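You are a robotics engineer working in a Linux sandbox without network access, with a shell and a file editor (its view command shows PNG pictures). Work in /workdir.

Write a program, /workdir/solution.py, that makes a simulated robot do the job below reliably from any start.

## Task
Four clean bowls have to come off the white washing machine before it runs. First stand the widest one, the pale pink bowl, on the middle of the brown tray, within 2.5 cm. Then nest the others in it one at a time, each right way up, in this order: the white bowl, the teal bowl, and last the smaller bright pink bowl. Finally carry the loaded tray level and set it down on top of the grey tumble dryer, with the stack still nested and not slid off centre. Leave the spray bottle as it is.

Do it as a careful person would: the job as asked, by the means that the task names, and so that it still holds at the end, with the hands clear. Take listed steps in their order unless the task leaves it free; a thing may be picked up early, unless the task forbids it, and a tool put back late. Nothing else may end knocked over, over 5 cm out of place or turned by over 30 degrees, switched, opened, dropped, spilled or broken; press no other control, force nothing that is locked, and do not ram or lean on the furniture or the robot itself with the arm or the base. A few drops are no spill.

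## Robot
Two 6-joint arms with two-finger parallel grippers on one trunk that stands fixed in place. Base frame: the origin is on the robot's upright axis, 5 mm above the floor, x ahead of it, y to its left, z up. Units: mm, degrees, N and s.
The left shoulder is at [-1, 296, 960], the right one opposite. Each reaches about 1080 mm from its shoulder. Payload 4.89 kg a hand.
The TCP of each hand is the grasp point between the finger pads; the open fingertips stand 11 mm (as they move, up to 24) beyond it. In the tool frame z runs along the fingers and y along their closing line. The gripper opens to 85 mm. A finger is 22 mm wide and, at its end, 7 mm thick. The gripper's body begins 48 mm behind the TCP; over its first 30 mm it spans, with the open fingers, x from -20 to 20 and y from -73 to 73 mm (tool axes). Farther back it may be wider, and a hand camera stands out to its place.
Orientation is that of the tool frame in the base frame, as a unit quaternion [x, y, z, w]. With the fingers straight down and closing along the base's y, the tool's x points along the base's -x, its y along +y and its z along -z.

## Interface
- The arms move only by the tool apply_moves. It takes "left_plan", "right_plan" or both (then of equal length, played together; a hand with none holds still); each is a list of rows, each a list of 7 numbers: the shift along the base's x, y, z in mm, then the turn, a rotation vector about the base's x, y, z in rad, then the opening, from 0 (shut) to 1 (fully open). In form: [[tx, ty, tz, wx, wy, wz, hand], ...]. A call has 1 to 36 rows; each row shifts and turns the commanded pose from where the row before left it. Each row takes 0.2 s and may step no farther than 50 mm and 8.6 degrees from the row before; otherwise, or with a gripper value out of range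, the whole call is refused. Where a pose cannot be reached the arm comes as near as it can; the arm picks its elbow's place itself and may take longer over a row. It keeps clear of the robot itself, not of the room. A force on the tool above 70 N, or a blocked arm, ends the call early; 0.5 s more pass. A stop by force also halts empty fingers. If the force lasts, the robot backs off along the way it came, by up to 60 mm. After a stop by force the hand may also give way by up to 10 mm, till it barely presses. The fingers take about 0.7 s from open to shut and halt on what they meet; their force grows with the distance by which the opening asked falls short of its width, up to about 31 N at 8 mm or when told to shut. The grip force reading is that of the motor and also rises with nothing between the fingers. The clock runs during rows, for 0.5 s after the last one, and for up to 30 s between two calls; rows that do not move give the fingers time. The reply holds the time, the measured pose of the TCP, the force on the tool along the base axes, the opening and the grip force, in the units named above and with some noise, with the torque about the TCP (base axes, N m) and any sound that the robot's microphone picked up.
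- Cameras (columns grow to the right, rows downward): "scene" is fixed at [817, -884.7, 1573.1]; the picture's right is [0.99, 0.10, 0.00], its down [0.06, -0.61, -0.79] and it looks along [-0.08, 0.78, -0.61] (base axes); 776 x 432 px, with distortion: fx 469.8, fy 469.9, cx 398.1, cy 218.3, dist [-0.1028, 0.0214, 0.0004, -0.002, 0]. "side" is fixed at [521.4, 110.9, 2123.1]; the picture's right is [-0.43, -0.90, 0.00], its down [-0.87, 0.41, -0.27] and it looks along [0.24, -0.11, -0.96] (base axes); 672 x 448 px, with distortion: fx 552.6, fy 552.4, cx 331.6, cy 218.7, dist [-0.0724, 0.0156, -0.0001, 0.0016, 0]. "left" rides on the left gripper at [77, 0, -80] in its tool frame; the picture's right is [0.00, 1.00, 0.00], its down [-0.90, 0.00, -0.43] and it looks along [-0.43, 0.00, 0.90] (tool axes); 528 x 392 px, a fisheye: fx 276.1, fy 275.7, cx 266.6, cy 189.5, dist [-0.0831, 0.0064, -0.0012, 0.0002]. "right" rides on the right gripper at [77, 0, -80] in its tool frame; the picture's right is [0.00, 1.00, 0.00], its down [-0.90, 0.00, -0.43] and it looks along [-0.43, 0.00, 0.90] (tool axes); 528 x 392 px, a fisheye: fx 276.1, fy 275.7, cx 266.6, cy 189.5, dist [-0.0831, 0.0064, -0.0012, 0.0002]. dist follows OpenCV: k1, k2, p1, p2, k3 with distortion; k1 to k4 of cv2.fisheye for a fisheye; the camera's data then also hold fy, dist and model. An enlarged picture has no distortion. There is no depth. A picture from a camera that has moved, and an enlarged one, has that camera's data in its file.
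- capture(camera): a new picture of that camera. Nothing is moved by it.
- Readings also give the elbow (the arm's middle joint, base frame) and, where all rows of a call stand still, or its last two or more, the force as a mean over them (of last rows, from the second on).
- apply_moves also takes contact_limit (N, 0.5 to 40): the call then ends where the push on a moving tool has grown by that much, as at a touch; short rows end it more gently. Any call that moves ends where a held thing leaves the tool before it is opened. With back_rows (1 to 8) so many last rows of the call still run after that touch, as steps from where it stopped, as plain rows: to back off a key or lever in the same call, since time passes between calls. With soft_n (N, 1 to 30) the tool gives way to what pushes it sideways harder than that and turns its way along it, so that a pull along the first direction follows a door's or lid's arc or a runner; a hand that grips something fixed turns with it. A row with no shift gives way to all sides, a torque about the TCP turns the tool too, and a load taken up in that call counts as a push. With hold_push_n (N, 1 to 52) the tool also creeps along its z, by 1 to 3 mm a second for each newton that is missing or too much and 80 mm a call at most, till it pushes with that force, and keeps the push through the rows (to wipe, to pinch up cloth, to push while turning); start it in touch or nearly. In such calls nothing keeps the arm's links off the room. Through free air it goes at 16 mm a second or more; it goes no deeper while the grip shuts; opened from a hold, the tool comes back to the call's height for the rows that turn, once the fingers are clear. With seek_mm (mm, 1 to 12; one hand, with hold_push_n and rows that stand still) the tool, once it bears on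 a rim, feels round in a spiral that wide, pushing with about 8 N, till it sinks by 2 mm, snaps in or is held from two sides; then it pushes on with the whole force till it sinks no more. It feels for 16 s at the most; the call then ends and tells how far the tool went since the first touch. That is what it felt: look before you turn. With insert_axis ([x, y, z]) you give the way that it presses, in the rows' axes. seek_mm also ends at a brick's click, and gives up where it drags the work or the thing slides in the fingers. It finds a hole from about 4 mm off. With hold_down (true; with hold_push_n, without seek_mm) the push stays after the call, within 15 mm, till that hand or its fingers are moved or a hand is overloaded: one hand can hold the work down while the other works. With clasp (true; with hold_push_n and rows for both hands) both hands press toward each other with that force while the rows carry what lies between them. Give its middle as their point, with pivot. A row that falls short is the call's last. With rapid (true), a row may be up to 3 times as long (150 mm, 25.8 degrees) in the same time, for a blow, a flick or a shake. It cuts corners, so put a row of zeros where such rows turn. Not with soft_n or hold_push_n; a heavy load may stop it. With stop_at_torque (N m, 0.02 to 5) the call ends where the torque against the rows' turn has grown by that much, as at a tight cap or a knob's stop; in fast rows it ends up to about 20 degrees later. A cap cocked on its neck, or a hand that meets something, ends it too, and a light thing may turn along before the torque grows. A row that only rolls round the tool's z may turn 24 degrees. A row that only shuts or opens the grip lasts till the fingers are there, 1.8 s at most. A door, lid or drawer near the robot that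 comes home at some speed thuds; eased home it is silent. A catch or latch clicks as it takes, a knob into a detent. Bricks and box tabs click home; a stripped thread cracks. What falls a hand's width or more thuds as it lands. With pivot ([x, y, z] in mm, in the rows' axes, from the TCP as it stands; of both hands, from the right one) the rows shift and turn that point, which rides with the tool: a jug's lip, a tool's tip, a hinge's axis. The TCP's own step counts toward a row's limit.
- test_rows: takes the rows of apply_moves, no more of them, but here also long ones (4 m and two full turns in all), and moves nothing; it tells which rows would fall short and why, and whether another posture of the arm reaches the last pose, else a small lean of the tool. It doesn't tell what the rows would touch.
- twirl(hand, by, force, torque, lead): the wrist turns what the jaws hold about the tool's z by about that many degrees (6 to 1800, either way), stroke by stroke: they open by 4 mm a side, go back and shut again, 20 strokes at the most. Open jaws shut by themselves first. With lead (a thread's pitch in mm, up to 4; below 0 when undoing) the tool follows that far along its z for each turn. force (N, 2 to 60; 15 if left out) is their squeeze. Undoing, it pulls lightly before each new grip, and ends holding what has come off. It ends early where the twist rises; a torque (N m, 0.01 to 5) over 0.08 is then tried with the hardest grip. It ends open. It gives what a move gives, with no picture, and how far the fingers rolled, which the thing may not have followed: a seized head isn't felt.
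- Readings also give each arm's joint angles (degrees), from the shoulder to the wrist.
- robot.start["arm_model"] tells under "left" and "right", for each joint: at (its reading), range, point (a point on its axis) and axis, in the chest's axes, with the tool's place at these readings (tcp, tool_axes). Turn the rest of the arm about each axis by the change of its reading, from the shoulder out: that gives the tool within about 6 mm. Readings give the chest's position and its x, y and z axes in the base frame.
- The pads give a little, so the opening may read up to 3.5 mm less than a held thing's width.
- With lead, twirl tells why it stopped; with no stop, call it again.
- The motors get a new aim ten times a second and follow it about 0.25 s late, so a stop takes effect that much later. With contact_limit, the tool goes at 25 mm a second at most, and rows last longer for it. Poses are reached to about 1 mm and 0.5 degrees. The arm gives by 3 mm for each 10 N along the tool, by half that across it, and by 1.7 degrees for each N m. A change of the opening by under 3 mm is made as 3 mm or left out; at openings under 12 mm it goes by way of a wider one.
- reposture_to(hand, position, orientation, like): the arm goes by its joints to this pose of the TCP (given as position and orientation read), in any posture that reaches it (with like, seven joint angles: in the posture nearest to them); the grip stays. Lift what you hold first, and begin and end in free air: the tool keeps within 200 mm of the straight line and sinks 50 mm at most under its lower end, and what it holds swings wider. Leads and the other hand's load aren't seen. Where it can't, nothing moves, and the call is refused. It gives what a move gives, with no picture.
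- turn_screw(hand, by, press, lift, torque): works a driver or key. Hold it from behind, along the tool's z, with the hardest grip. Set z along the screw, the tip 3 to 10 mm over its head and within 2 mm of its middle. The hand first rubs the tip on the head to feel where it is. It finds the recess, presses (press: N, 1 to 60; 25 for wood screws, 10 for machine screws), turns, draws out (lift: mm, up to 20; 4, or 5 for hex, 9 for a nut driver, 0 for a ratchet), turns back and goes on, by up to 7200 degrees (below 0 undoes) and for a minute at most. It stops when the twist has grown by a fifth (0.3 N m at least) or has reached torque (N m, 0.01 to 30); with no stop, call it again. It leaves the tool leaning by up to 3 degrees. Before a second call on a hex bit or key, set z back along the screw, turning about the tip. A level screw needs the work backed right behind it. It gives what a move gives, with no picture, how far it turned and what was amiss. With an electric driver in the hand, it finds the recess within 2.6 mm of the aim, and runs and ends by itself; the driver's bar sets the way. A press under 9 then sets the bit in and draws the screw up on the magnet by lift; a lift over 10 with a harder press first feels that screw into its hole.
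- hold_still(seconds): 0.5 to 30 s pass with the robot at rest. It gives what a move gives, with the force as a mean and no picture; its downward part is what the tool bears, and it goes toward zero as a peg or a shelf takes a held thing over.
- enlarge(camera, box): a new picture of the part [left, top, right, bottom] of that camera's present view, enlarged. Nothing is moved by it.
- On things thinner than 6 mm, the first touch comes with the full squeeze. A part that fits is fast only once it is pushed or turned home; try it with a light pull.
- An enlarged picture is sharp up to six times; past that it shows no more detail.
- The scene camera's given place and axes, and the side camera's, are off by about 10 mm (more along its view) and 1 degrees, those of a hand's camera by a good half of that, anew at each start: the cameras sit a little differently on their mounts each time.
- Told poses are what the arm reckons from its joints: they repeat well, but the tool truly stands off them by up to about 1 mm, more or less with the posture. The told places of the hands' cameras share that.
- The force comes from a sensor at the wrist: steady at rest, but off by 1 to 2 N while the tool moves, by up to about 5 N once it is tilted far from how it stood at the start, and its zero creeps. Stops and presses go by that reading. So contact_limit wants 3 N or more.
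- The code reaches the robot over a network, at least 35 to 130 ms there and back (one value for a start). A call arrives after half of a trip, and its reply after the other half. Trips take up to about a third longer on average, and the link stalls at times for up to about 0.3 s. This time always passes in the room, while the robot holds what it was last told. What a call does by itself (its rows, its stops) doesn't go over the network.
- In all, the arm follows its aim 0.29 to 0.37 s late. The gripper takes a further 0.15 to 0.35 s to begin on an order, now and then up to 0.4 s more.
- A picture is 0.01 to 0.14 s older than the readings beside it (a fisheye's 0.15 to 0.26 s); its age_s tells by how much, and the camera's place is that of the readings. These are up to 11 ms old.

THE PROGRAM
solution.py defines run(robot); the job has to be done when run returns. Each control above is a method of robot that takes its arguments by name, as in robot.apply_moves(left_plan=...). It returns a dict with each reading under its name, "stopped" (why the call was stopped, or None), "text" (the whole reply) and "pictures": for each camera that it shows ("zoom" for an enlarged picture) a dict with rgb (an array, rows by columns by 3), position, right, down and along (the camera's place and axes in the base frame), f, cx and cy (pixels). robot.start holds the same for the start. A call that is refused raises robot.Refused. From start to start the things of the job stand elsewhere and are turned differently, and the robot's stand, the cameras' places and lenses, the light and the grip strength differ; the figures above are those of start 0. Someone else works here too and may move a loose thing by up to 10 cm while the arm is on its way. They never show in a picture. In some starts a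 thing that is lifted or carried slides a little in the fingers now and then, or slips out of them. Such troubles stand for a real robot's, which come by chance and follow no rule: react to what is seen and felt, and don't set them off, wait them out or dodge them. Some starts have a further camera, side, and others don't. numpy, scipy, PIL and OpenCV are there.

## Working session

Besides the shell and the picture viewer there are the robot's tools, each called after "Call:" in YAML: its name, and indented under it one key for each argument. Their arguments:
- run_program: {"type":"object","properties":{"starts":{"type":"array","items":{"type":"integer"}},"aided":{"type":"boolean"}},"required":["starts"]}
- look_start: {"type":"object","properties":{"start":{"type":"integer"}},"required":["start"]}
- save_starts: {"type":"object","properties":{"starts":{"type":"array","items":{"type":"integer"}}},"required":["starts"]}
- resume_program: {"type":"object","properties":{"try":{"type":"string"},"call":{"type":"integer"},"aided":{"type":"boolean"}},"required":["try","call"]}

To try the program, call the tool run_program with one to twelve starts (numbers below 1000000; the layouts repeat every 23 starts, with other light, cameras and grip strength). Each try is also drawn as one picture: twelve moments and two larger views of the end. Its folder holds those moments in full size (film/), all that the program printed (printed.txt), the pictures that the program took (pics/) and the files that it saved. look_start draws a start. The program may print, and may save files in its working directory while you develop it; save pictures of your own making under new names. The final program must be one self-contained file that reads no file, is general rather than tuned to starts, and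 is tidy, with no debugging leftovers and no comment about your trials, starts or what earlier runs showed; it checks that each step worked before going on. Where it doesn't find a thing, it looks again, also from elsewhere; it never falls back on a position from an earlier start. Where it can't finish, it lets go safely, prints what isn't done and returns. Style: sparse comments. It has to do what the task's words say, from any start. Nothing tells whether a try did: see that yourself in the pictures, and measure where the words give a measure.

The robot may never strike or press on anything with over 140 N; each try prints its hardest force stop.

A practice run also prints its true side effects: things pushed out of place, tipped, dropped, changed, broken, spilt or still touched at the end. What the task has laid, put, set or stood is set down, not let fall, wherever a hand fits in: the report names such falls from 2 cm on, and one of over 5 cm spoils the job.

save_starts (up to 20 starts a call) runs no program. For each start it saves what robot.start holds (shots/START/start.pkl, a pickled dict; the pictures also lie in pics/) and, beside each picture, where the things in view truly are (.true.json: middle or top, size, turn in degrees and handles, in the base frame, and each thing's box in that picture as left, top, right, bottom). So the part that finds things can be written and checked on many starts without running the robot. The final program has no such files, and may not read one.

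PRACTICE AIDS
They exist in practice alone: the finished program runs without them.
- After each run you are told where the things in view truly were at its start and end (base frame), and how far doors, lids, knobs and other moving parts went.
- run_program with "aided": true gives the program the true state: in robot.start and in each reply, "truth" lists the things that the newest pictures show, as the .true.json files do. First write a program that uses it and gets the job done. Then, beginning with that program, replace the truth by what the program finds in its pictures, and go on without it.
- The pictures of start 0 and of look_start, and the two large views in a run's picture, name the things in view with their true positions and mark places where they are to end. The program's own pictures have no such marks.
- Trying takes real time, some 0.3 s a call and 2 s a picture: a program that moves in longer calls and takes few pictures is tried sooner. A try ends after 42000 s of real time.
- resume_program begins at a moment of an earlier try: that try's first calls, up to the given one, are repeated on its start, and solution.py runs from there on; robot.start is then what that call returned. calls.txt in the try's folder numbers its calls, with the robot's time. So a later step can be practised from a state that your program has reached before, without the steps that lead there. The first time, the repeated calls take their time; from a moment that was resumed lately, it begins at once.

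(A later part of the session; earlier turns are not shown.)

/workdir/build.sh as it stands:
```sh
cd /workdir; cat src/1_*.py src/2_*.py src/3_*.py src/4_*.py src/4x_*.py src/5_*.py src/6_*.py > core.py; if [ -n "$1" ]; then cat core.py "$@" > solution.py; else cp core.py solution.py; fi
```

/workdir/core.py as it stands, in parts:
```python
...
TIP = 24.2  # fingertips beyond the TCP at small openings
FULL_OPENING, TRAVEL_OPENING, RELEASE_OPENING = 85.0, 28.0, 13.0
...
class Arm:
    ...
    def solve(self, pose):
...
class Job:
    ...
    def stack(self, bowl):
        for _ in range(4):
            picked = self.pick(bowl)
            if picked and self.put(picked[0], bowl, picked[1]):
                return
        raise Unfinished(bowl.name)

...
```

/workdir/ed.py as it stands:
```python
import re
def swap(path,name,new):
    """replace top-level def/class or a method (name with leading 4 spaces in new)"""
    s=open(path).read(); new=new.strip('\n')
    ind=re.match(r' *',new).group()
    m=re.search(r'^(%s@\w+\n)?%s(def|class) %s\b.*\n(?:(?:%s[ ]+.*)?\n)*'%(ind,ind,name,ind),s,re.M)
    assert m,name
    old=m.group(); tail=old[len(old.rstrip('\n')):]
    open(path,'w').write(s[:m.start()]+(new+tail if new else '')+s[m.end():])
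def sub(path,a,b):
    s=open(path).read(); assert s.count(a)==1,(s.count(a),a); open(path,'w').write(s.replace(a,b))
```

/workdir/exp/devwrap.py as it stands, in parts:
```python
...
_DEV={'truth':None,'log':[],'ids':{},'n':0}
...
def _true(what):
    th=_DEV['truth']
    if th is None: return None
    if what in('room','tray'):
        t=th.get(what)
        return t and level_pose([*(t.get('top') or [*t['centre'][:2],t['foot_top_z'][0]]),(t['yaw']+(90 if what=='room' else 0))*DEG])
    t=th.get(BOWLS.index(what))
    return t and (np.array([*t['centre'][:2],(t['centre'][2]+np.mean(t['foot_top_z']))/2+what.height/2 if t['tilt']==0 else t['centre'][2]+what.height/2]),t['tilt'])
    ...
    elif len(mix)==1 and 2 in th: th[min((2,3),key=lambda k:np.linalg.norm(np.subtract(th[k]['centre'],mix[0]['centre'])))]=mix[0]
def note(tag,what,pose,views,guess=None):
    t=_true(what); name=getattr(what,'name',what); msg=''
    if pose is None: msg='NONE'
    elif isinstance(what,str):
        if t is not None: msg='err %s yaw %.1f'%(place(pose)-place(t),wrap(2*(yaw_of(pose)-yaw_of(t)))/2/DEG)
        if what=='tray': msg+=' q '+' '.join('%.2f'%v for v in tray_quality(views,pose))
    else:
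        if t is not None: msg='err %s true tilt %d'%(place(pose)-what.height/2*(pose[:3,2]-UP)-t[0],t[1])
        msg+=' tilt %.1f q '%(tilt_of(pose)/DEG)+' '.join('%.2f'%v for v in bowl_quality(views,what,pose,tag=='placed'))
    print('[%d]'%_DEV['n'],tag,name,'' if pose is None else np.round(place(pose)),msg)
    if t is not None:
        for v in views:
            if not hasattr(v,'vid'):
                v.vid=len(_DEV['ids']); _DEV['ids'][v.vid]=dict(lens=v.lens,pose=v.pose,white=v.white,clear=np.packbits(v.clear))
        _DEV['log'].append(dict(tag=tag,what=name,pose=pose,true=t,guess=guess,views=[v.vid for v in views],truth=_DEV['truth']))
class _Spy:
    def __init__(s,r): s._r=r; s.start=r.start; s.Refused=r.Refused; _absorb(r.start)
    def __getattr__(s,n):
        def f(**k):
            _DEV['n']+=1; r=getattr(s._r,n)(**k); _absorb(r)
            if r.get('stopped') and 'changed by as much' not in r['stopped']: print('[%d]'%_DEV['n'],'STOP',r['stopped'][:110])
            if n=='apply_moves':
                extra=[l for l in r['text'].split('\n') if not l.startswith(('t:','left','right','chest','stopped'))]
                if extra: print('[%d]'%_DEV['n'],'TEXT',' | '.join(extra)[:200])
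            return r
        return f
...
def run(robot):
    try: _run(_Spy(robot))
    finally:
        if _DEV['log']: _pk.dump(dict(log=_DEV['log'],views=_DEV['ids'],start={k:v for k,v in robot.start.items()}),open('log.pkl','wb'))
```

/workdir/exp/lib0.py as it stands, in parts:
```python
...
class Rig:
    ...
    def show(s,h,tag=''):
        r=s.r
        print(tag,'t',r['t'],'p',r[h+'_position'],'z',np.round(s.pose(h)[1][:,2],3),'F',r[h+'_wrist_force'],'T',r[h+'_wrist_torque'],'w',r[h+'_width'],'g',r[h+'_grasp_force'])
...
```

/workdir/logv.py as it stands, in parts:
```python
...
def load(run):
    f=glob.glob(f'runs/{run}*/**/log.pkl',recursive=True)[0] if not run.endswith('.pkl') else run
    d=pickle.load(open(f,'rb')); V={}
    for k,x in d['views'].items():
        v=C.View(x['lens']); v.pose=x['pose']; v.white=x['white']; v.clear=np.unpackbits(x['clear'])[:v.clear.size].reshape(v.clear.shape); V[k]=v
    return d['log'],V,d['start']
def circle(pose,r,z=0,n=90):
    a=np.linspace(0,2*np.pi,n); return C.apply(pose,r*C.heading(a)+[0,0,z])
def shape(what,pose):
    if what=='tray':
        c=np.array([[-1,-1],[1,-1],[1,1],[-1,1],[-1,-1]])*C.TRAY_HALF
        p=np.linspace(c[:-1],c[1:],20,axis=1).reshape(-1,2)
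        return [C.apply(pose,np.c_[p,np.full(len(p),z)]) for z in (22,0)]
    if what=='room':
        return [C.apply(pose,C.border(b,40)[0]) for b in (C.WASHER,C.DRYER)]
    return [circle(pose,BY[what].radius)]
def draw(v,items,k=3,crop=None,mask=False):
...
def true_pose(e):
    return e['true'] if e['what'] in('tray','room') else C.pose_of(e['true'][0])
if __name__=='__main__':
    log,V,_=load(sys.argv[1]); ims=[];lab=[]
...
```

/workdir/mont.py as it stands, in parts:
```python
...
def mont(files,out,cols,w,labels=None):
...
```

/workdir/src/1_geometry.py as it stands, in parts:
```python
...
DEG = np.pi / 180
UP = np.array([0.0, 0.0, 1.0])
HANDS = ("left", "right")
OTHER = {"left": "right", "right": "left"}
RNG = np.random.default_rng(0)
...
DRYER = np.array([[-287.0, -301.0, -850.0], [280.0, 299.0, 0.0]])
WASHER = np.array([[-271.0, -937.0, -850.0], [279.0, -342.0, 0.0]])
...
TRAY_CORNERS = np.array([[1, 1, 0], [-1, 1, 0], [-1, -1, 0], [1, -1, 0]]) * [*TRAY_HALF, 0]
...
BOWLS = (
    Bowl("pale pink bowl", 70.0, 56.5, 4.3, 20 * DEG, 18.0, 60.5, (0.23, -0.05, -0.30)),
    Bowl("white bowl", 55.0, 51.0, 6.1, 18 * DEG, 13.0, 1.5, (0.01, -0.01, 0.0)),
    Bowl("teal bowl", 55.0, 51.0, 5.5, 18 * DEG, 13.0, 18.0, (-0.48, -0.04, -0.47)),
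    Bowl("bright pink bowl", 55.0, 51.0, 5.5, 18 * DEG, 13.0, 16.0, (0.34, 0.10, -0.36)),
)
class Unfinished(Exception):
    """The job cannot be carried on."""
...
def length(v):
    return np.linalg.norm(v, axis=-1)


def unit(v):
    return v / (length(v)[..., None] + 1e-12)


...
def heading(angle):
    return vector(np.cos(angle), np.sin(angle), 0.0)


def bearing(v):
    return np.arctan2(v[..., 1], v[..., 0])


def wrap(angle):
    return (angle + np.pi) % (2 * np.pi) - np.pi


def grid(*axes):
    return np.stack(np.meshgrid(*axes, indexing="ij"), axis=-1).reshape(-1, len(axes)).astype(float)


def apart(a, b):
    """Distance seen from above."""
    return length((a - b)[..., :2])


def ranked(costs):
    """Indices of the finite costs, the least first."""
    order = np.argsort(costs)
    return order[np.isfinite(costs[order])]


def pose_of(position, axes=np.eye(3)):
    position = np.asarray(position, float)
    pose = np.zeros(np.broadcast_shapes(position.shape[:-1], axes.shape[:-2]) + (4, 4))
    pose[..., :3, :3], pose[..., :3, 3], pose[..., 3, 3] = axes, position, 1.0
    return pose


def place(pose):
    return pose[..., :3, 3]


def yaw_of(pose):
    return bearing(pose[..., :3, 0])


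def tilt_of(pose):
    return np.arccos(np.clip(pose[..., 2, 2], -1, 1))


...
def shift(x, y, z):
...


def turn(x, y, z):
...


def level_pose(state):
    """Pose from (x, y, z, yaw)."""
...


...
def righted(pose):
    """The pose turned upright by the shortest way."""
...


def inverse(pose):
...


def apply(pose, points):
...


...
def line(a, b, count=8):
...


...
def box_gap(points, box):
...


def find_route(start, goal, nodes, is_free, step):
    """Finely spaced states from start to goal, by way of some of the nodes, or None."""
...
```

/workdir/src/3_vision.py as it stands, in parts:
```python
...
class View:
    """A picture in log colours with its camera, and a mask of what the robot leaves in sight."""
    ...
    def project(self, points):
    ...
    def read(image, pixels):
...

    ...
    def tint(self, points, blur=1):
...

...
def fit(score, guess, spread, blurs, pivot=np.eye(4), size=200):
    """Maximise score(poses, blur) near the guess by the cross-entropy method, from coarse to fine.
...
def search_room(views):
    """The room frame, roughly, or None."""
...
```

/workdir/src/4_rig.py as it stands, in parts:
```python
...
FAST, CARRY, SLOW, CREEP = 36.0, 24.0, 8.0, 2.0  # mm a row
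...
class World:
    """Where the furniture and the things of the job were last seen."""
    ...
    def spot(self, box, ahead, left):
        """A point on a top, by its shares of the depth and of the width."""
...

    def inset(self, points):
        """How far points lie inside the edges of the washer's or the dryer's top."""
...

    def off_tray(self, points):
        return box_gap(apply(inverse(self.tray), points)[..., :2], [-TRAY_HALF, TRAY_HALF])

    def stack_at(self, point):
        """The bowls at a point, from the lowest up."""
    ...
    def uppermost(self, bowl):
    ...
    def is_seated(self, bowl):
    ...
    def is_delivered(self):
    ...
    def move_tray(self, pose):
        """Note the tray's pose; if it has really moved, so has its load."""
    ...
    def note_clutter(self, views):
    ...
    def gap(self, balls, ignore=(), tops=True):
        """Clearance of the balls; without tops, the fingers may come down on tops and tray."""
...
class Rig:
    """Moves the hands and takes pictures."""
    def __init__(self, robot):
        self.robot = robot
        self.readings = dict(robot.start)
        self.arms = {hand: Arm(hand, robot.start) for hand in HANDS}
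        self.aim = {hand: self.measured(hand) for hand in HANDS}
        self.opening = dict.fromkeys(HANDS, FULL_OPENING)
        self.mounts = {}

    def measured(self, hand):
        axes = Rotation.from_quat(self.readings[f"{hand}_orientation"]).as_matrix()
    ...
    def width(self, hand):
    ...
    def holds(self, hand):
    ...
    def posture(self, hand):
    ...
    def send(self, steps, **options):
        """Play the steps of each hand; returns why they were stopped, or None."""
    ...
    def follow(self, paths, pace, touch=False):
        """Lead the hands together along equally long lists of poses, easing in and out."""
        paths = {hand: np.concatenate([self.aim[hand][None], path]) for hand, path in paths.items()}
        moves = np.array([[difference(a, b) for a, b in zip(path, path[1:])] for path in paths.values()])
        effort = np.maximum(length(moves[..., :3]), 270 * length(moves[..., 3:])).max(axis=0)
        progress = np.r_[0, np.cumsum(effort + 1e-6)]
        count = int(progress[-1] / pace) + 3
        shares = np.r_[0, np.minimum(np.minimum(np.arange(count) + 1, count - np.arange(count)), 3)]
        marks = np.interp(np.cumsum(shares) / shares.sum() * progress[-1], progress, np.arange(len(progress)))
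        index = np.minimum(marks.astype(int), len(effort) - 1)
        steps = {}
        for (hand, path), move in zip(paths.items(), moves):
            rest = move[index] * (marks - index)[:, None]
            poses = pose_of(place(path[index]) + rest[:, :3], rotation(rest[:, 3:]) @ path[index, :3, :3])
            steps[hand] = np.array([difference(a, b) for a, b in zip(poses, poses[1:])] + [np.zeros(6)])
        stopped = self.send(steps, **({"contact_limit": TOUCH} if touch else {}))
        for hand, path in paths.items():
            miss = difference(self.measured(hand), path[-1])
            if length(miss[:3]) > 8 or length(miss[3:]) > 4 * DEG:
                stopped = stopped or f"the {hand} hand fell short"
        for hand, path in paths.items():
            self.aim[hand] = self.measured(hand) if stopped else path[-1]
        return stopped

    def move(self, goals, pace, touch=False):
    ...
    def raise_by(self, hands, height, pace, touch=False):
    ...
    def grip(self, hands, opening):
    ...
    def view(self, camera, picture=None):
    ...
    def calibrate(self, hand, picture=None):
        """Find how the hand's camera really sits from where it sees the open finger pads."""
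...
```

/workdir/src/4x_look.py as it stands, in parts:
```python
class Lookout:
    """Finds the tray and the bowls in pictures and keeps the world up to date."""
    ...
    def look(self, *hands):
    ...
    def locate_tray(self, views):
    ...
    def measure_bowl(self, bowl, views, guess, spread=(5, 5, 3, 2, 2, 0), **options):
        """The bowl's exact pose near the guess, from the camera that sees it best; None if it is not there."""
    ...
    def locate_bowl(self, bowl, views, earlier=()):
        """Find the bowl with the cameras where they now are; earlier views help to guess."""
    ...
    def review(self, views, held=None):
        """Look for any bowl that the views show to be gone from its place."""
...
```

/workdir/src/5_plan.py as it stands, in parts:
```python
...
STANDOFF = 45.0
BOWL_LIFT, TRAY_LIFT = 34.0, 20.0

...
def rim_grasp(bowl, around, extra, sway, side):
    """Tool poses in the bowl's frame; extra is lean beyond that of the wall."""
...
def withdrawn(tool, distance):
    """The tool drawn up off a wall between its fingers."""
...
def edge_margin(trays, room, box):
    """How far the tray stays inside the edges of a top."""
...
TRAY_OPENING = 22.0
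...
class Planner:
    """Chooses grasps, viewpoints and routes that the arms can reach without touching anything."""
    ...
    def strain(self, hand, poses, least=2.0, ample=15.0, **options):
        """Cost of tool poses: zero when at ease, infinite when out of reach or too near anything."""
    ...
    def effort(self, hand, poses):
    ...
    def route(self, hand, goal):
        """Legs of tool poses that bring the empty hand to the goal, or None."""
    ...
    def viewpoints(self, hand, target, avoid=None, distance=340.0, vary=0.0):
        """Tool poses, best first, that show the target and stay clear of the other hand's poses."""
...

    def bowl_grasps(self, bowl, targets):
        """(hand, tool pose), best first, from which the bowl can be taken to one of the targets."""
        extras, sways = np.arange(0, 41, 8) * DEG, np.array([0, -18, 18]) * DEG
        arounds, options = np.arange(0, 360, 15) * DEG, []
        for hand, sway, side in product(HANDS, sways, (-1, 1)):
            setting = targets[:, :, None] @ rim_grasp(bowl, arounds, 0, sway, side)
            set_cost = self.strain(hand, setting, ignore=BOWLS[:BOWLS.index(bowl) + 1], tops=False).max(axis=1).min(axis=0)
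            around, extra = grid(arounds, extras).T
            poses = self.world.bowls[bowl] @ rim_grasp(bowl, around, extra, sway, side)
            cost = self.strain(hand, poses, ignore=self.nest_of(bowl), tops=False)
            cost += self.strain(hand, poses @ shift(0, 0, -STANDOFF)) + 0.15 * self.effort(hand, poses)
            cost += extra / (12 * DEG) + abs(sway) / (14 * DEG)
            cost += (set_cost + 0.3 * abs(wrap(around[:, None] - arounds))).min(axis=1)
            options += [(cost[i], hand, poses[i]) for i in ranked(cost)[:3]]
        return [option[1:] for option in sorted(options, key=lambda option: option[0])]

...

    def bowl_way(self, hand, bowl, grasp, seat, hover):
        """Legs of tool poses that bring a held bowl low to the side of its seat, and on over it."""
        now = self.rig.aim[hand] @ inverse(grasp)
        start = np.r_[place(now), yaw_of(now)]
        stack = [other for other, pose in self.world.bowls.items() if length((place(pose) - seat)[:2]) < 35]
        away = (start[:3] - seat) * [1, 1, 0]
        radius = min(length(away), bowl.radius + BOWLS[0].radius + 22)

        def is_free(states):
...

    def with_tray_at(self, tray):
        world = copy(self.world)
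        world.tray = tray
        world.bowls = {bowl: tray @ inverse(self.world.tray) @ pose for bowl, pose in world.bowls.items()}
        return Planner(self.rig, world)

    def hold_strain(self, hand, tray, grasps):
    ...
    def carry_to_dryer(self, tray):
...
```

```bash
cd /workdir && python - <<'EOF'
from ed import *
p='src/5_plan.py'
swap(p,'bowl_grasps','''
    def hover(self, bowl, point):
        """The height of the rim at which a held bowl clears what stands at a point."""
        world = self.world
        rims = [place(pose)[2] + other.radius * np.sin(tilt_of(pose)) for other, pose in world.bowls.items()
                if other != bowl and apart(place(pose), point) < bowl.radius + other.radius - 5]
        return max([world.top + BOWL_LIFT] + [rim + 14 for rim in rims]) + bowl.height

    def bowl_grasps(self, bowl, seat):
        """(hand, tool pose), best first, from which the bowl can be taken to the seat."""
        extras, sways = np.arange(0, 41, 8) * DEG, np.array([0, -18, 18]) * DEG
        arounds, options = np.arange(0, 360, 15) * DEG, []
        targets = shift(*seat[:2], [[seat[2]], [self.hover(bowl, seat)]])
        pose = self.world.bowls[bowl]
        for hand, sway, side in product(HANDS, sways, (-1, 1)):
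            setting = targets @ rim_grasp(bowl, arounds, 0, sway, side)
            set_cost = self.strain(hand, setting, ignore=[bowl, *self.world.stack_at(seat)], tops=False).max(axis=0)
            around, extra = grid(arounds, extras).T
            poses = pose @ rim_grasp(bowl, around - yaw_of(pose), extra, sway, side)
            cost = self.strain(hand, poses, ignore=self.world.stack_at(place(pose)), tops=False)
            cost += self.strain(hand, poses @ shift(0, 0, -STANDOFF)) + 0.15 * self.effort(hand, poses)
            cost += extra / (12 * DEG) + abs(sway) / (14 * DEG) + 12 * heading(around) @ pose[:3, 2]
            cost += (set_cost + 0.3 * abs(wrap(around[:, None] - arounds))).min(axis=1)
            options += [(cost[i], hand, poses[i]) for i in ranked(cost)[:3]]
        return [option[1:] for option in sorted(options, key=lambda option: option[0])]
''')
swap(p,'nest_of','''
    def free_seats(self, bowl):
        """Bare places on the tops for the bowl's rim, those best in reach of both hands first."""
        world = self.world
        seats = apply(world.room, grid(np.arange(-200, 150, 35), np.arange(WASHER[0, 1], 0, 35), [bowl.height]))
        seats = seats[(world.inset(seats) > 65) & (world.gap((seats[:, None], np.zeros(1))) > bowl.radius + 30)]
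        return seats[np.argsort(np.max([apart(seats, arm.base) for arm in self.rig.arms.values()], axis=0))]
''')
swap(p,'bowl_way','''
    def bowl_way(self, hand, bowl, grasp, seat):
        """Legs of tool poses that bring a held bowl low to the side of its seat, and legs on over it."""
        world, hover = self.world, self.hover(bowl, seat)
        now = righted(self.rig.aim[hand] @ inverse(grasp))
        start = np.r_[place(now)[:2], self.hover(bowl, place(now)), yaw_of(now)]
        radius = min(apart(place(now), seat), bowl.radius + BOWLS[0].radius + 22)
        others = {other: pose for other, pose in world.bowls.items() if other != bowl}

        def is_free(states):
            free = self.gap(hand, self.rig.arms[hand].solve(level_pose(states) @ grasp), bowl.wall, ignore=[bowl]) > 5
            free &= world.over_tops(states[:, :3]) > min(60, world.over_tops(np.array([start[:3], seat])).min() - 1)
            for other, pose in others.items():
                above = states[:, 2] - place(pose)[2] - bowl.height - other.radius * np.sin(tilt_of(pose))
                wanted = min(bowl.radius + other.radius + 14, apart(start[:3], place(pose)) - 1)
                free &= (above > 6) | (apart(states[:, :3], place(pose)) > wanted)
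            return free

        spin, swing = grid(np.arange(-270, 271, 15) * DEG, np.array([0, -30, 30, -60, 60, -100, 100]) * DEG).T
        over = np.c_[np.tile([*seat[:2], hover], (len(spin), 1)), start[3] + spin]
        high = over + np.pad(radius * heading(bearing(start[:3] - seat) + swing), ((0, 0), (0, 1)))
        high[:, 2] = max(hover, start[2])
        low, seated = high - [0, 0, high[0, 2] - start[2], 0], over - [0, 0, hover - seat[2], 0]
        stops = level_pose(np.stack([low, high, over, seated], axis=1)) @ grasp
        ignore = [bowl, *world.stack_at(seat)]
        cost = self.strain(hand, stops, opening=RELEASE_OPENING, ignore=ignore, tops=False).max(axis=1)
        rolled = self.rig.arms[hand].solve(stops)[..., 5] - self.rig.posture(hand)[5]
        cost[abs(rolled + spin[:, None]).max(axis=1) > np.pi] = np.inf
        cost[~is_free(low)] = np.inf
        for i in ranked(cost + 0.3 * abs(spin) + 0.4 * abs(swing))[:12]:
            onward = [np.linspace(low[i], high[i], 6), np.linspace(high[i], over[i], 12)]
            if is_free(np.vstack(onward)).all():
                nodes = start + RNG.random((500, 1)) * (low[i] - start) + RNG.normal(0, (110, 110, 0, 0.3), (500, 4))
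                nodes[::4, 2] += 45
                legs = find_route(start, low[i], nodes, is_free, np.array([8, 8, 2, 3 * DEG]))
                if legs:
                    return [[level_pose(leg) @ grasp for leg in part] for part in (legs, onward)]
        return None
''')
swap(p,'with_tray_at','''
    def with_tray_at(self, tray):
        world = copy(self.world)
        world.move_tray(tray)
        return Planner(self.rig, world)
''')
r='src/4_rig.py'
sub(r,'''    def off_tray(self''','''    def over_tops(self, points):
        """The same, taking both tops as one."""
        return -box_gap(apply(inverse(self.room), points)[..., :2], [WASHER[0, :2], DRYER[1, :2]])

    def off_tray(self''')
sub(r,'''        count = int(progress[-1] / pace) + 3
''','''        if progress[-1] < 0.1:
            return None
        count = int(progress[-1] / pace) + 3
''')
EOF
cat > src/6_job.py <<'EOF'
# ---------------------------------------------------------------- the job

class Job:
    def __init__(self, robot):
        self.rig = Rig(robot)
        self.world = World(None)
        self.eyes, self.plan = Lookout(self.rig, self.world), Planner(self.rig, self.world)

    def go(self, hand, goal):
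        """Bring an empty hand to the goal; False if there is no way or it was stopped."""
        legs = self.plan.route(hand, goal)
        self.rig.opening[hand] = TRAVEL_OPENING
        return bool(legs) and not any(self.rig.follow({hand: leg}, FAST) for leg in legs)

    def watch(self, hand, target, **options):
        return any(self.go(hand, pose) for pose in self.plan.viewpoints(hand, target, **options)[:4])

    def seek(self, name, locate, near=None):
        """Look from one place after another till locate(views) succeeds."""
        for attempt in range(10):
            if locate(self.eyes.look(*HANDS)):
                return
            target = near if near is not None and attempt < 4 else self.world.spot(WASHER, *RNG.uniform(0.2, 0.8, 2))
            self.watch(HANDS[attempt % 2], target, vary=1.0)
        raise Unfinished(f"the {name} was not found")

    def find_tray(self):
        self.seek("tray", self.eyes.locate_tray, None if self.world.tray is None else place(self.world.tray))

    def find_bowl(self, bowl):
        last = self.world.bowls.get(bowl)
        self.seek(bowl.name, partial(self.eyes.locate_bowl, bowl), None if last is None else place(last))

    def get_bearings(self):
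        """Calibrate the hand cameras and find the furniture; returns the views that served."""
        rig, pictures = self.rig, self.rig.robot.start["pictures"]
        for swing in (40, -80, 120, 0):
            ready = [hand in rig.mounts or rig.calibrate(hand, pictures.get(hand)) for hand in HANDS]
            views = [rig.view(camera, pictures.get(camera)) for camera in ("scene", *HANDS)]
            self.world.room = search_room(views)
            if all(ready) and self.world.room is not None:
                return views
            rig.move({hand: rig.aim[hand] @ turn(0, 0, swing * DEG) for hand in HANDS}, FAST)
            pictures = {}
        raise Unfinished("the washing machine and the dryer were not found")

    def survey(self):
        world, eyes = self.world, self.eyes
        earlier = self.get_bearings()
        world.note_clutter(earlier)
        self.watch("left", world.spot(DRYER, 0.45, 0.2), distance=480)
        self.watch("right", world.spot(WASHER, 0.5, 0.4), distance=450)
        earlier += eyes.look(*HANDS)
        self.watch("left", world.spot(WASHER, 0.5, 0.6), distance=450)
        views = eyes.look(*HANDS)
        if not eyes.locate_tray(earlier[1:] + views):
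            self.find_tray()
            earlier, views = earlier + views, eyes.look(*HANDS)
        world.room[2, 3] = place(world.tray)[2]
        world.room = fit(partial(room_score, earlier[1:] + views), world.room, (20, 20, 0, 0, 0, 2),
                         (8, 8, 4, 4, 4, 2, 2, 2), pivot=shift(0, -320, 0))
        world.note_clutter(earlier + views)
        for bowl in sorted(BOWLS, key=lambda bowl: -length(bowl.tint[:2])):
            eyes.locate_bowl(bowl, views, earlier[1:-1])

    def choose_move(self, bowl):
        """The bowl to take next, its grasps, and a bare place for it if it can't go straight to its seat."""
        top = self.world.uppermost(bowl)
        for aside in [None] * (top == bowl) + list(self.plan.free_seats(top)[:40:4]):
            options = self.plan.bowl_grasps(top, self.world.seat(top) if aside is None else aside)
            if options:
                return top, options, aside
        raise Unfinished(f"the {top.name} is out of reach")

    def approach(self, bowl, options):
        """Bring a hand before the bowl while the other watches the tray; returns it with its grasp."""
        for hand, tool in options[:8]:
            before = tool @ shift(0, 0, -STANDOFF)
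            there = pose_of(place(self.world.tray - self.world.bowls[bowl]) + 110 * UP) @ tool
            self.watch(OTHER[hand], place(self.world.tray), avoid=np.array([tool, before, there]))
            if self.go(hand, before):
                return hand, inverse(self.world.bowls[bowl]) @ tool
        raise Unfinished(f"there is no clear way to the {bowl.name}")

    def pick(self, hand, bowl, grasp):
        """Pinch the rim and lift; returns the bowl's pose in the tool frame, or None."""
        rig, world = self.rig, self.world
        expected = world.bowls[bowl] @ grasp
        views = self.eyes.look(*HANDS)
        if not self.eyes.locate_tray(views):
            self.find_tray()
            return None
        if not self.eyes.locate_bowl(bowl, views):
            return None
        self.eyes.review(views)
        tool = world.bowls[bowl] @ grasp
        clear = self.plan.gap(hand, rig.arms[hand].solve(tool[None]), ignore=world.stack_at(place(world.bowls[bowl])), tops=False)
        if self.eyes.missing or length(place(tool - expected)) > 12 or clear < 0:
            return None
        rig.move({hand: tool @ shift(0, 0, -bowl.depth - 8)}, SLOW)
        if not rig.move({hand: tool}, 2 * CREEP, touch=True):
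            rig.grip([hand], 0)
        if not rig.holds(hand) or rig.width(hand) > bowl.wall + 8:
            self.release(hand, bowl, world.bowls[bowl])
            return None
        centre = place(world.bowls[bowl])
        rig.raise_by([hand], max(self.plan.hover(bowl, centre) - centre[2], 10), SLOW)
        # The pads turn the bowl about the pinched spot till its wall lies flat between them.
        out = unit(place(grasp) * [1, 1, 0])
        wall = pose_of((bowl.radius - 5) * out - bowl.depth / 2 * UP)
        extra = np.arcsin(abs(grasp[2, 1])) - bowl.flare
        return inverse(grasp) @ wall @ turn(*(extra * np.cross(UP, out))) @ inverse(wall)

    def see_held(self, hand, bowl, held, views):
        """How the bowl now sits in the fingers."""
        tool, pivot = self.rig.measured(hand), inverse(held) @ shift(0, 0, TIP - 6)
        for spread in ((3, 1, 3, 3, 4, 3), (6, 2, 6, 8, 14, 6)):
            pose = self.eyes.measure_bowl(bowl, views, tool @ held, spread, pivot=pivot)
            if pose is not None:
                return inverse(tool) @ pose
        return held

    def put(self, hand, bowl, held, aside):
        """Take the held bowl to its seat, or aside, looking again before each stage."""
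        rig, world = self.rig, self.world
        for stage in range(8):
            if not rig.holds(hand):
                break
            views = self.eyes.look(*HANDS)
            held = self.see_held(hand, bowl, held, views)
            world.bowls[bowl] = rig.measured(hand) @ held
            self.eyes.locate_tray(views)
            self.eyes.review(views, bowl)
            seat = world.seat(bowl) if aside is None else aside
            if apart(place(rig.aim[hand] @ held), seat) < 15:
                if self.lower(hand, bowl, held, seat):
                    break
                continue
            way = self.plan.bowl_way(hand, bowl, inverse(held), seat)
            if way is None:
                break
            self.watch(OTHER[hand], place(world.tray), avoid=np.concatenate([leg[::-4][::-1] for leg in way[0] + way[1]]))
            for leg in way[0] + way[1] * (stage > 0):
                if not rig.holds(hand) or rig.follow({hand: leg}, CARRY):
                    break
        if rig.holds(hand) and not rig.touching:
            rig.raise_by([hand], world.top + bowl.height - 8 - place(rig.aim[hand] @ held)[2], CREEP, touch=True)
        self.release(hand, bowl, rig.measured(hand) @ held)

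    def lower(self, hand, bowl, held, seat):
        """Let the bowl down till it touches; if that is not at its seat, lift it again."""
        rig = self.rig
        seated = pose_of(seat, righted(rig.aim[hand] @ held)[:3, :3]) @ inverse(held)
        above = shift(0, 0, self.plan.hover(bowl, seat) - seat[2]) @ seated
        _ = (rig.move({hand: above}, SLOW) or rig.move({hand: shift(0, 0, 7) @ seated}, 2 * CREEP, touch=True)
             or rig.raise_by([hand], -13, CREEP / 2, touch=True))
        if rig.holds(hand) and place(rig.measured(hand) - seated)[2] > 7:
            rig.move({hand: above}, SLOW)
            return False
        return True

    def release(self, hand, bowl, pose):
        self.rig.grip([hand], max(RELEASE_OPENING, self.rig.width(hand) + 6))
        self.rig.move({hand: self.rig.aim[hand] @ shift(0, 0, -STANDOFF)}, SLOW)
        self.world.bowls[bowl] = pose
        self.eyes.missing.add(bowl)

    def bring(self, bowl):
        bowl, options, aside = self.choose_move(bowl)
        hand, grasp = self.approach(bowl, options)
        held = self.pick(hand, bowl, grasp)
        if held is not None:
            self.put(hand, bowl, held, aside)

    def take_tray(self, grasps):
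        """Pinch the tray's wall with the given hands; False if it had moved or was missed."""
        rig, world, expected = self.rig, self.world, self.world.tray
        above = {hand: withdrawn(expected @ grasp, 40) for hand, grasp in grasps.items()}
        for order in (list(grasps), list(grasps)[::-1]):
            if any(length(place(rig.aim[hand] - above[hand])) > 40 for hand in grasps):
                self.watch(OTHER[order[0]], place(expected), avoid=above[order[0]][None])
            if all(self.go(hand, above[hand]) for hand in order):
                break
        else:
            raise Unfinished("there is no clear way to the tray")
        if not self.eyes.locate_tray(self.eyes.look(*HANDS)):
            return False
        if length(apply(world.tray, TRAY_CORNERS) - apply(expected, TRAY_CORNERS)).max() > 10:
            return False
        rig.opening.update(dict.fromkeys(grasps, TRAY_OPENING))
        tools = {hand: world.tray @ grasp for hand, grasp in grasps.items()}
        rig.move({hand: withdrawn(tool, 24) for hand, tool in tools.items()}, SLOW)
        if rig.move(tools, CREEP, touch=True):
            rig.raise_by(grasps, 1, CREEP)
        if all(length(place(rig.measured(hand) - tool)) < 6 for hand, tool in tools.items()):
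            rig.grip(grasps, 0)
        if all(rig.holds(hand) for hand in grasps):
            return True
        self.leave_tray(grasps)
        return False

    def leave_tray(self, hands):
        self.rig.grip(hands, TRAY_OPENING - 4)
        self.rig.move({hand: withdrawn(self.rig.aim[hand], 45) for hand in hands}, SLOW)

    def carry(self):
        rig, world = self.rig, self.world
        plan = self.plan.carry_to_dryer(world.tray)
        if plan is None:
            raise Unfinished("the hands cannot both reach the tray")
        grasps, goal = plan
        if not self.take_tray(grasps):
            return
        grasps = {hand: inverse(world.tray) @ rig.aim[hand] for hand in grasps}
        trays = shift(0, 0, TRAY_LIFT) @ line(world.tray, goal, 30)
        if not rig.raise_by(grasps, TRAY_LIFT, 2 * CREEP) and all(rig.holds(hand) for hand in grasps):
            rig.follow({hand: trays @ grasp for hand, grasp in grasps.items()}, CARRY * 0.7)
        self.set_tray_down(grasps)

    def set_tray_down(self, grasps):
        """Lower the tray where it is till each hand that still holds it has felt it land."""
        rig, world = self.rig, self.world

        def height(hand):
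            return place(rig.aim[hand] - grasps[hand])[2] - world.top

        rig.move({hand: shift(0, 0, -height(hand)) @ rig.aim[hand] for hand in grasps if rig.holds(hand)}, CREEP, touch=True)
        for hand in grasps:
            if rig.holds(hand) and height(hand) > 2:
                rig.raise_by([hand], -height(hand), CREEP, touch=True)
        hand = min(grasps, key=height)
        tray = rig.aim[hand] @ inverse(grasps[hand])
        world.move_tray(level_pose([*place(tray)[:2], world.top, yaw_of(tray)]))
        self.leave_tray(grasps)

    def next_bowl(self):
        return next((bowl for bowl in BOWLS if not self.world.is_seated(bowl)), None)

    def work(self):
        self.survey()
        for _ in range(40):
            for bowl in BOWLS:
                if bowl in self.eyes.missing:
                    self.find_bowl(bowl)
            if self.next_bowl():
                self.bring(self.next_bowl())
                continue
            if not self.world.is_delivered():
                self.carry()
            if self.world.is_delivered():
                for hand in HANDS:
                    self.watch(hand, place(self.world.tray), distance=400)
            self.find_tray()
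            self.find_bowl(BOWLS[-1])
            if self.world.is_delivered() and not self.next_bowl():
                return
        raise Unfinished("too many attempts failed")


def run(robot):
    job = Job(robot)
    job.work()
EOF
python - <<'EOF'
from ed import *
r='src/4_rig.py'
sub(r,'''        self.mounts = {}
''','''        self.mounts = {}
        self.touching = False
''')
sub(r,'''        paths = {hand: np.concatenate([self.aim[hand][None], path])''','''        if not paths:
            return None
        paths = {hand: np.concatenate([self.aim[hand][None], path])''')
sub(r,'''        stopped = self.send(steps, **(''','''        self.touching = touch
        stopped = self.send(steps, **(''')
sub('src/5_plan.py','BOWL_LIFT, TRAY_LIFT = 34.0, 20.0','BOWL_LIFT, TRAY_LIFT = 34.0, 25.0')
s=open('exp/devwrap.py').read()
a=s.index('def note('); b=s.index('class _Spy')
s=s[:a]+'''def note(tag,what,pose,views,values,shown,ok,quiet=False):
    t=_true(what); name=getattr(what,'name',what); msg=''; err=None
    if isinstance(what,str):
        if t is not None: err=place(pose)-place(t); msg='err %s yaw %.1f'%(err,wrap(2*(yaw_of(pose)-yaw_of(t)))/2/DEG)
    else:
        if t is not None: err=place(pose)-what.height/2*(pose[:3,2]-UP)-t[0]; msg='err %s tilt %d/'%(err,t[1])
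        msg+='%.1f'%(tilt_of(pose)/DEG)
    if not quiet: print('[%d]'%_DEV['n'],tag,name,np.round(place(pose)).astype(int),msg,'q',' '.join('%.2f'%v for v in values),'seen %.2f'%shown[1],'ok' if ok else 'NO')
    if t is not None:
        for v in views: _DEV['ids'].setdefault(id(v.lens),v.lens)
        _DEV['log'].append(dict(n=_DEV['n'],tag=tag,what=name,pose=pose,true=t,err=err,values=values,shown=shown,ok=ok,views=[dict(id=id(v.lens),pose=v.pose,white=v.white,clear=np.packbits(v.clear)) for v in views],truth=_DEV['truth']))
def _hook(cls,name,after):
    old=getattr(cls,name)
    def new(self,*a,**k):
        r=old(self,*a,**k); after(self,r,*a); return r
    setattr(cls,name,new)
import sys as _sys
def _caller():
    f=_sys._getframe(); names=[]
    while f: names.append(f.f_code.co_name); f=f.f_back
    return '/'.join([n for n in names if n in('survey','pick','see_held','put','review','seek','take_tray')][::-1])
def _say(*a): print('[%d]'%_DEV['n'],*a)
def _state():
    th=_DEV['truth']
    return th and [tuple(int(x) for x in np.subtract(th[k]['centre'],th['tray']['centre']))+(th[k]['tilt'],) for k in range(4) if k in th]
_hook(Lookout,'tray_ok',lambda s,r,views,pose,values,shown: note(_caller(),'tray',pose,views,values,shown,r))
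_hook(Lookout,'bowl_ok',lambda s,r,bowl,views,pose,values,shown: note(_caller(),bowl,pose,views,values,shown,r))
_hook(Lookout,'gone',lambda s,r,bowl,views,pose,values,shown: note('gone?',bowl,pose,views,values,shown,not r,not r))
_hook(Job,'survey',lambda s,r: _true('room') is not None and _say('room err',place(s.world.room-_true('room')),'%.1f'%(wrap(yaw_of(s.world.room)-yaw_of(_true('room')))/DEG),'clutter',len(s.world.clutter)))
_hook(Job,'approach',lambda s,r,bowl,o: _say('== approach',bowl.name,r[0],'lean %.0f sway %.0f'%(np.arcsin(abs(r[1][2,1]))/DEG,np.arcsin(r[1][2,0])/DEG)))
_hook(Job,'lower',lambda s,r,hand,bowl,held,seat: _say('lowered',r,place(s.rig.measured(hand)@held)-seat,s.rig.readings[hand+'_wrist_force'],_state()))
_hook(Job,'go',lambda s,r,hand,goal: r or _say('GO FAILED',hand,place(goal)))
_hook(Job,'watch',lambda s,r,hand,goal: r or _say('WATCH FAILED',hand,goal))
_hook(Rig,'grip',lambda s,r,hands,o: _say('grip',o,[(s.width(h),s.readings[h+'_wrist_force']) for h in hands],_state() if o else ''))
_hook(Rig,'follow',lambda s,r,*a: r and 'fell short' in r and _say('SHORT',r))
_hook(Planner,'bowl_way',lambda s,r,*a: r is None and _say('NO WAY'))
_hook(Planner,'carry_to_dryer',lambda s,r,t: _say('== carry plan',r and ([(place(g).round(),'lean %.0f sway %.0f'%(np.arcsin(abs(g[2,1]))/DEG,np.arcsin(g[2,0])/DEG)) for g in r[0].values()],'margin %.0f'%edge_margin(r[1],s.world.room,DRYER))))
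'''+s[b:]
s=s.replace("    finally:\n","    finally:\n        _say('END',_state())\n")
open('exp/devwrap.py','w').write(s)
s=open('logv.py').read()
a=s.index("    d=pickle.load(open(f,'rb')); V={}"); b=s.index('def circle')
s=s[:a]+'''    d=pickle.load(open(f,'rb'))
    def V(x):
        v=C.View(d['views'][x['id']]); v.pose=x['pose']; v.white=x['white']; v.clear=np.unpackbits(x['clear'])[:v.clear.size].reshape(v.clear.shape); return v
    return d['log'],V,d['start']
'''+s[b:]
a=s.index("if __name__")
s=s[:a]+'''def show(items,cols,w):
    ims=[];lab=[]
    for e,V in items:
        for k in e['views']:
            v=V(k); it=[(p,(0,255,0)) for p in shape(e['what'],true_pose(e))]+[(p,(255,0,0)) for p in shape(e['what'],e['pose'])]
            if v.read(v.clear,v.project(it[-1][0])).any(): ims.append(draw(v,it,2,50,True)); lab.append(f"{e['n']} {e['tag']} {e['what']} {e['ok']} {e['values']}")
    mont(ims,'tmp/v.png',cols,w,lab)
if __name__=='__main__':
    log,V,_=load(sys.argv[1])
    show([(e,V) for e in log if eval(sys.argv[4],{'np':np},e)],int(sys.argv[2]),int(sys.argv[3]))
'''
open('logv.py','w').write(s)
EOF
sh build.sh exp/devwrap.py && python -c "import solution"
```

```text
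(no output)
```

Call:
run_program:
  starts: [0]
  aided: true

```text
start 0: the program crashed; ended at 234 s after 169 calls; force stops 0; side effects: none; picture: runs/013_start0/film.png
truly, at the start (base frame, mm): manicure bowl middle [947.0, -95.0, 873.0], turned -99.0 degrees; stone tray middle [784.0, -62.0, 856.0], turned -95.0 degrees; rinse bowl middle [1051.0, -322.0, 871.0], turned 88.0 degrees; mixing bowl middle [699.0, -349.0, 871.0], turned -155.0 degrees; mixing bowl middle [854.0, -406.0, 871.0], turned 175.0 degrees; tumble dryer top top [981.0, 406.0, 845.0], turned -95.0 degrees; laundry liquid bottle middle [981.0, -482.0, 1389.0], turned -95.0 degrees
truly, at the end (base frame, mm): manicure bowl middle [780.0, -61.0, 877.0], turned -100.0 degrees; stone tray middle [784.0, -62.0, 856.0], turned -95.0 degrees; rinse bowl middle [782.0, -63.0, 882.0], turned 91.0 degrees; mixing bowl middle [781.0, -63.0, 901.0], turned -153.0 degrees; mixing bowl middle [854.0, -406.0, 871.0], turned 175.0 degrees; tumble dryer top top [981.0, 406.0, 845.0], turned -95.0 degrees; hand towel middle [1117.0, 55.0, 1309.0], its own corners [[1062.0, 160.0, 1298.0], [1062.0, 150.0, 1304.0], [1044.0, 152.0, 1309.0], [1072.0, 155.0, 1315.0]], 28% lying open; washing powder box middle [1116.0, -255.0, 1395.0], turned -95.0 degrees; washing machine plug middle [1249.0, -9.0, 1075.0], turned -95.0 degrees; washing machine soap drawer middle [754.0, -30.0, 765.0], slid to 0.0 (shut 0.0, open 200.0); hand towel middle [1139.0, 304.0, 1309.0], its own corners [[1085.0, 409.0, 1298.0], [1084.0, 399.0, 1304.0], [1066.0, 401.0, 1309.0], [1095.0, 404.0, 1315.0]], 28% lying open; washing machine cord middle [1227.0, -12.0, 940.0]; laundry liquid bottle middle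 [981.0, -482.0, 1389.0], turned -95.0 degrees; washing machine program dial middle [647.0, -201.0, 772.0], turned to -0.0 degrees (shut 0.0, open 315.0); washing powder box middle [1100.0, -421.0, 1395.0], turned -96.0 degrees
truly, parts that move: washing machine soap drawer slides from 0 (shut) to 200 (open) mm: 0 at the start, 0 to 0 on the way, 0 at the end; washing machine program dial turns from 0 (shut) to 315 (open) degrees: -0 at the start, -0 to -0 on the way, -0 at the end; tumble dryer start button slides from 0 (shut) to 2 (open) mm: -0 at the start, -0 to -0 on the way, -0 at the end; washing machine power button slides from 0 (shut) to 2 (open) mm: -0 at the start, -0 to -0 on the way, -0 at the end; washing machine start button slides from 0 (shut) to 2 (open) mm: -0 at the start, -0 to -0 on the way, -0 at the end; tumble dryer power button slides from 0 (shut) to 2 (open) mm: -0 at the start, -0 to -0 on the way, -0 at the end; tumble dryer program dial turns from 0 (shut) to 315 (open) degrees: -0 at the start, -0 to -0 on the way, -0 at the end
 19.6 -12.7] tilt 0/1.6 q 0.08 0.09 0.09 0.97 seen 1.00 NO
[150] seek white bowl [1103  -44  892] err [321.6  18.9 -15.4] tilt 0/1.6 q 0.17 0.17 0.15 0.97 seen 1.00 NO
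[151] seek white bowl [1058 -250  894] err [ 274.2 -187.9  -13.6] tilt 0/3.6 q 0.15 0.19 0.13 0.96 seen 0.73 NO
[152] seek white bowl [1057  -73  922] err [264.5  -9.1  17. ] tilt 0/24.5 q 0.07 0.08 0.06 0.97 seen 1.00 NO
[153] seek white bowl [1071  -68  916] err [279.4  -4.2  10.7] tilt 0/23.2 q 0.07 0.08 0.07 0.97 seen 1.00 NO
[154] seek white bowl [1106  -96  925] err [309.6 -31.5  22.8] tilt 0/35.7 q 0.16 0.15 0.58 0.97 seen 1.00 NO
[158] seek white bowl [962 -76 945] err [171.5 -12.6  39.2] tilt 0/20.2 q 0.01 0.02 0.01 0.89 seen 1.00 NO
[159] seek white bowl [1100  -46  894] err [318.3  16.8 -13. ] tilt 0/1.1 q 0.16 0.17 0.18 0.96 seen 1.00 NO
[160] seek white bowl [1086 -232  893] err [ 304.1 -169.2  -13.9] tilt 0/1.0 q 0.10 0.10 0.10 0.94 seen 1.00 NO
[161] seek white bowl [1137 -110  902] err [340.  -45.3  -0.1] tilt 0/35.6 q 0.22 0.22 0.43 0.94 seen 1.00 NO
[162] seek white bowl [1120 -167  911] err [ 322.9 -103.     8.7] tilt 0/35.9 q 0.24 0.25 0.67 0.96 seen 1.00 NO
[163] seek white bowl [1114 -149  917] err [317.  -84.7  14.1] tilt 0/35.8 q 0.25 0.25 0.63 0.96 seen 1.00 NO
[167] seek white bowl [956 -77 942] err [165.  -13.1  36.4] tilt 0/20.8 q 0.01 0.00 0.00 0.97 seen 1.00 NO
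[168] seek white bowl [1105  -45  893] err [322.1  17.1 -14. ] tilt 0/3.3 q 0.10 0.10 0.10 0.96 seen 1.00 NO
[169] seek white bowl [1141  -88  900] err [343.7 -24.1  -2. ] tilt 0/35.6 q 0.38 0.62 0.76 0.88 seen 1.00 ok
[169] END [(-4, 1, 21, 0), (-2, -1, 26, 0), (-3, -1, 45, 2), (70, -344, 15, 0)]
Traceback (most recent call last):
  File "solution.py", line 1501, in run
    try: _run(_Spy(robot))
         ~~~~^^^^^^^^^^^^^
  File "solution.py", line 1426, in run
    job.work()
    ~~~~~~~~^^
  File "solution.py", line 1410, in work
    self.bring(self.next_bowl())
    ~~~~~~~~~~^^^^^^^^^^^^^^^^^^
  File "solution.py", line 1333, in bring
    bowl, options, aside = self.choose_move(bowl)
                           ~~~~~~~~~~~~~~~~^^^^^^
  File "solution.py", line 1237, in choose_move
    raise Unfinished(f"the {top.name} is out of reach")
<run_path>.Unfinished: the white bowl is out of reach
```

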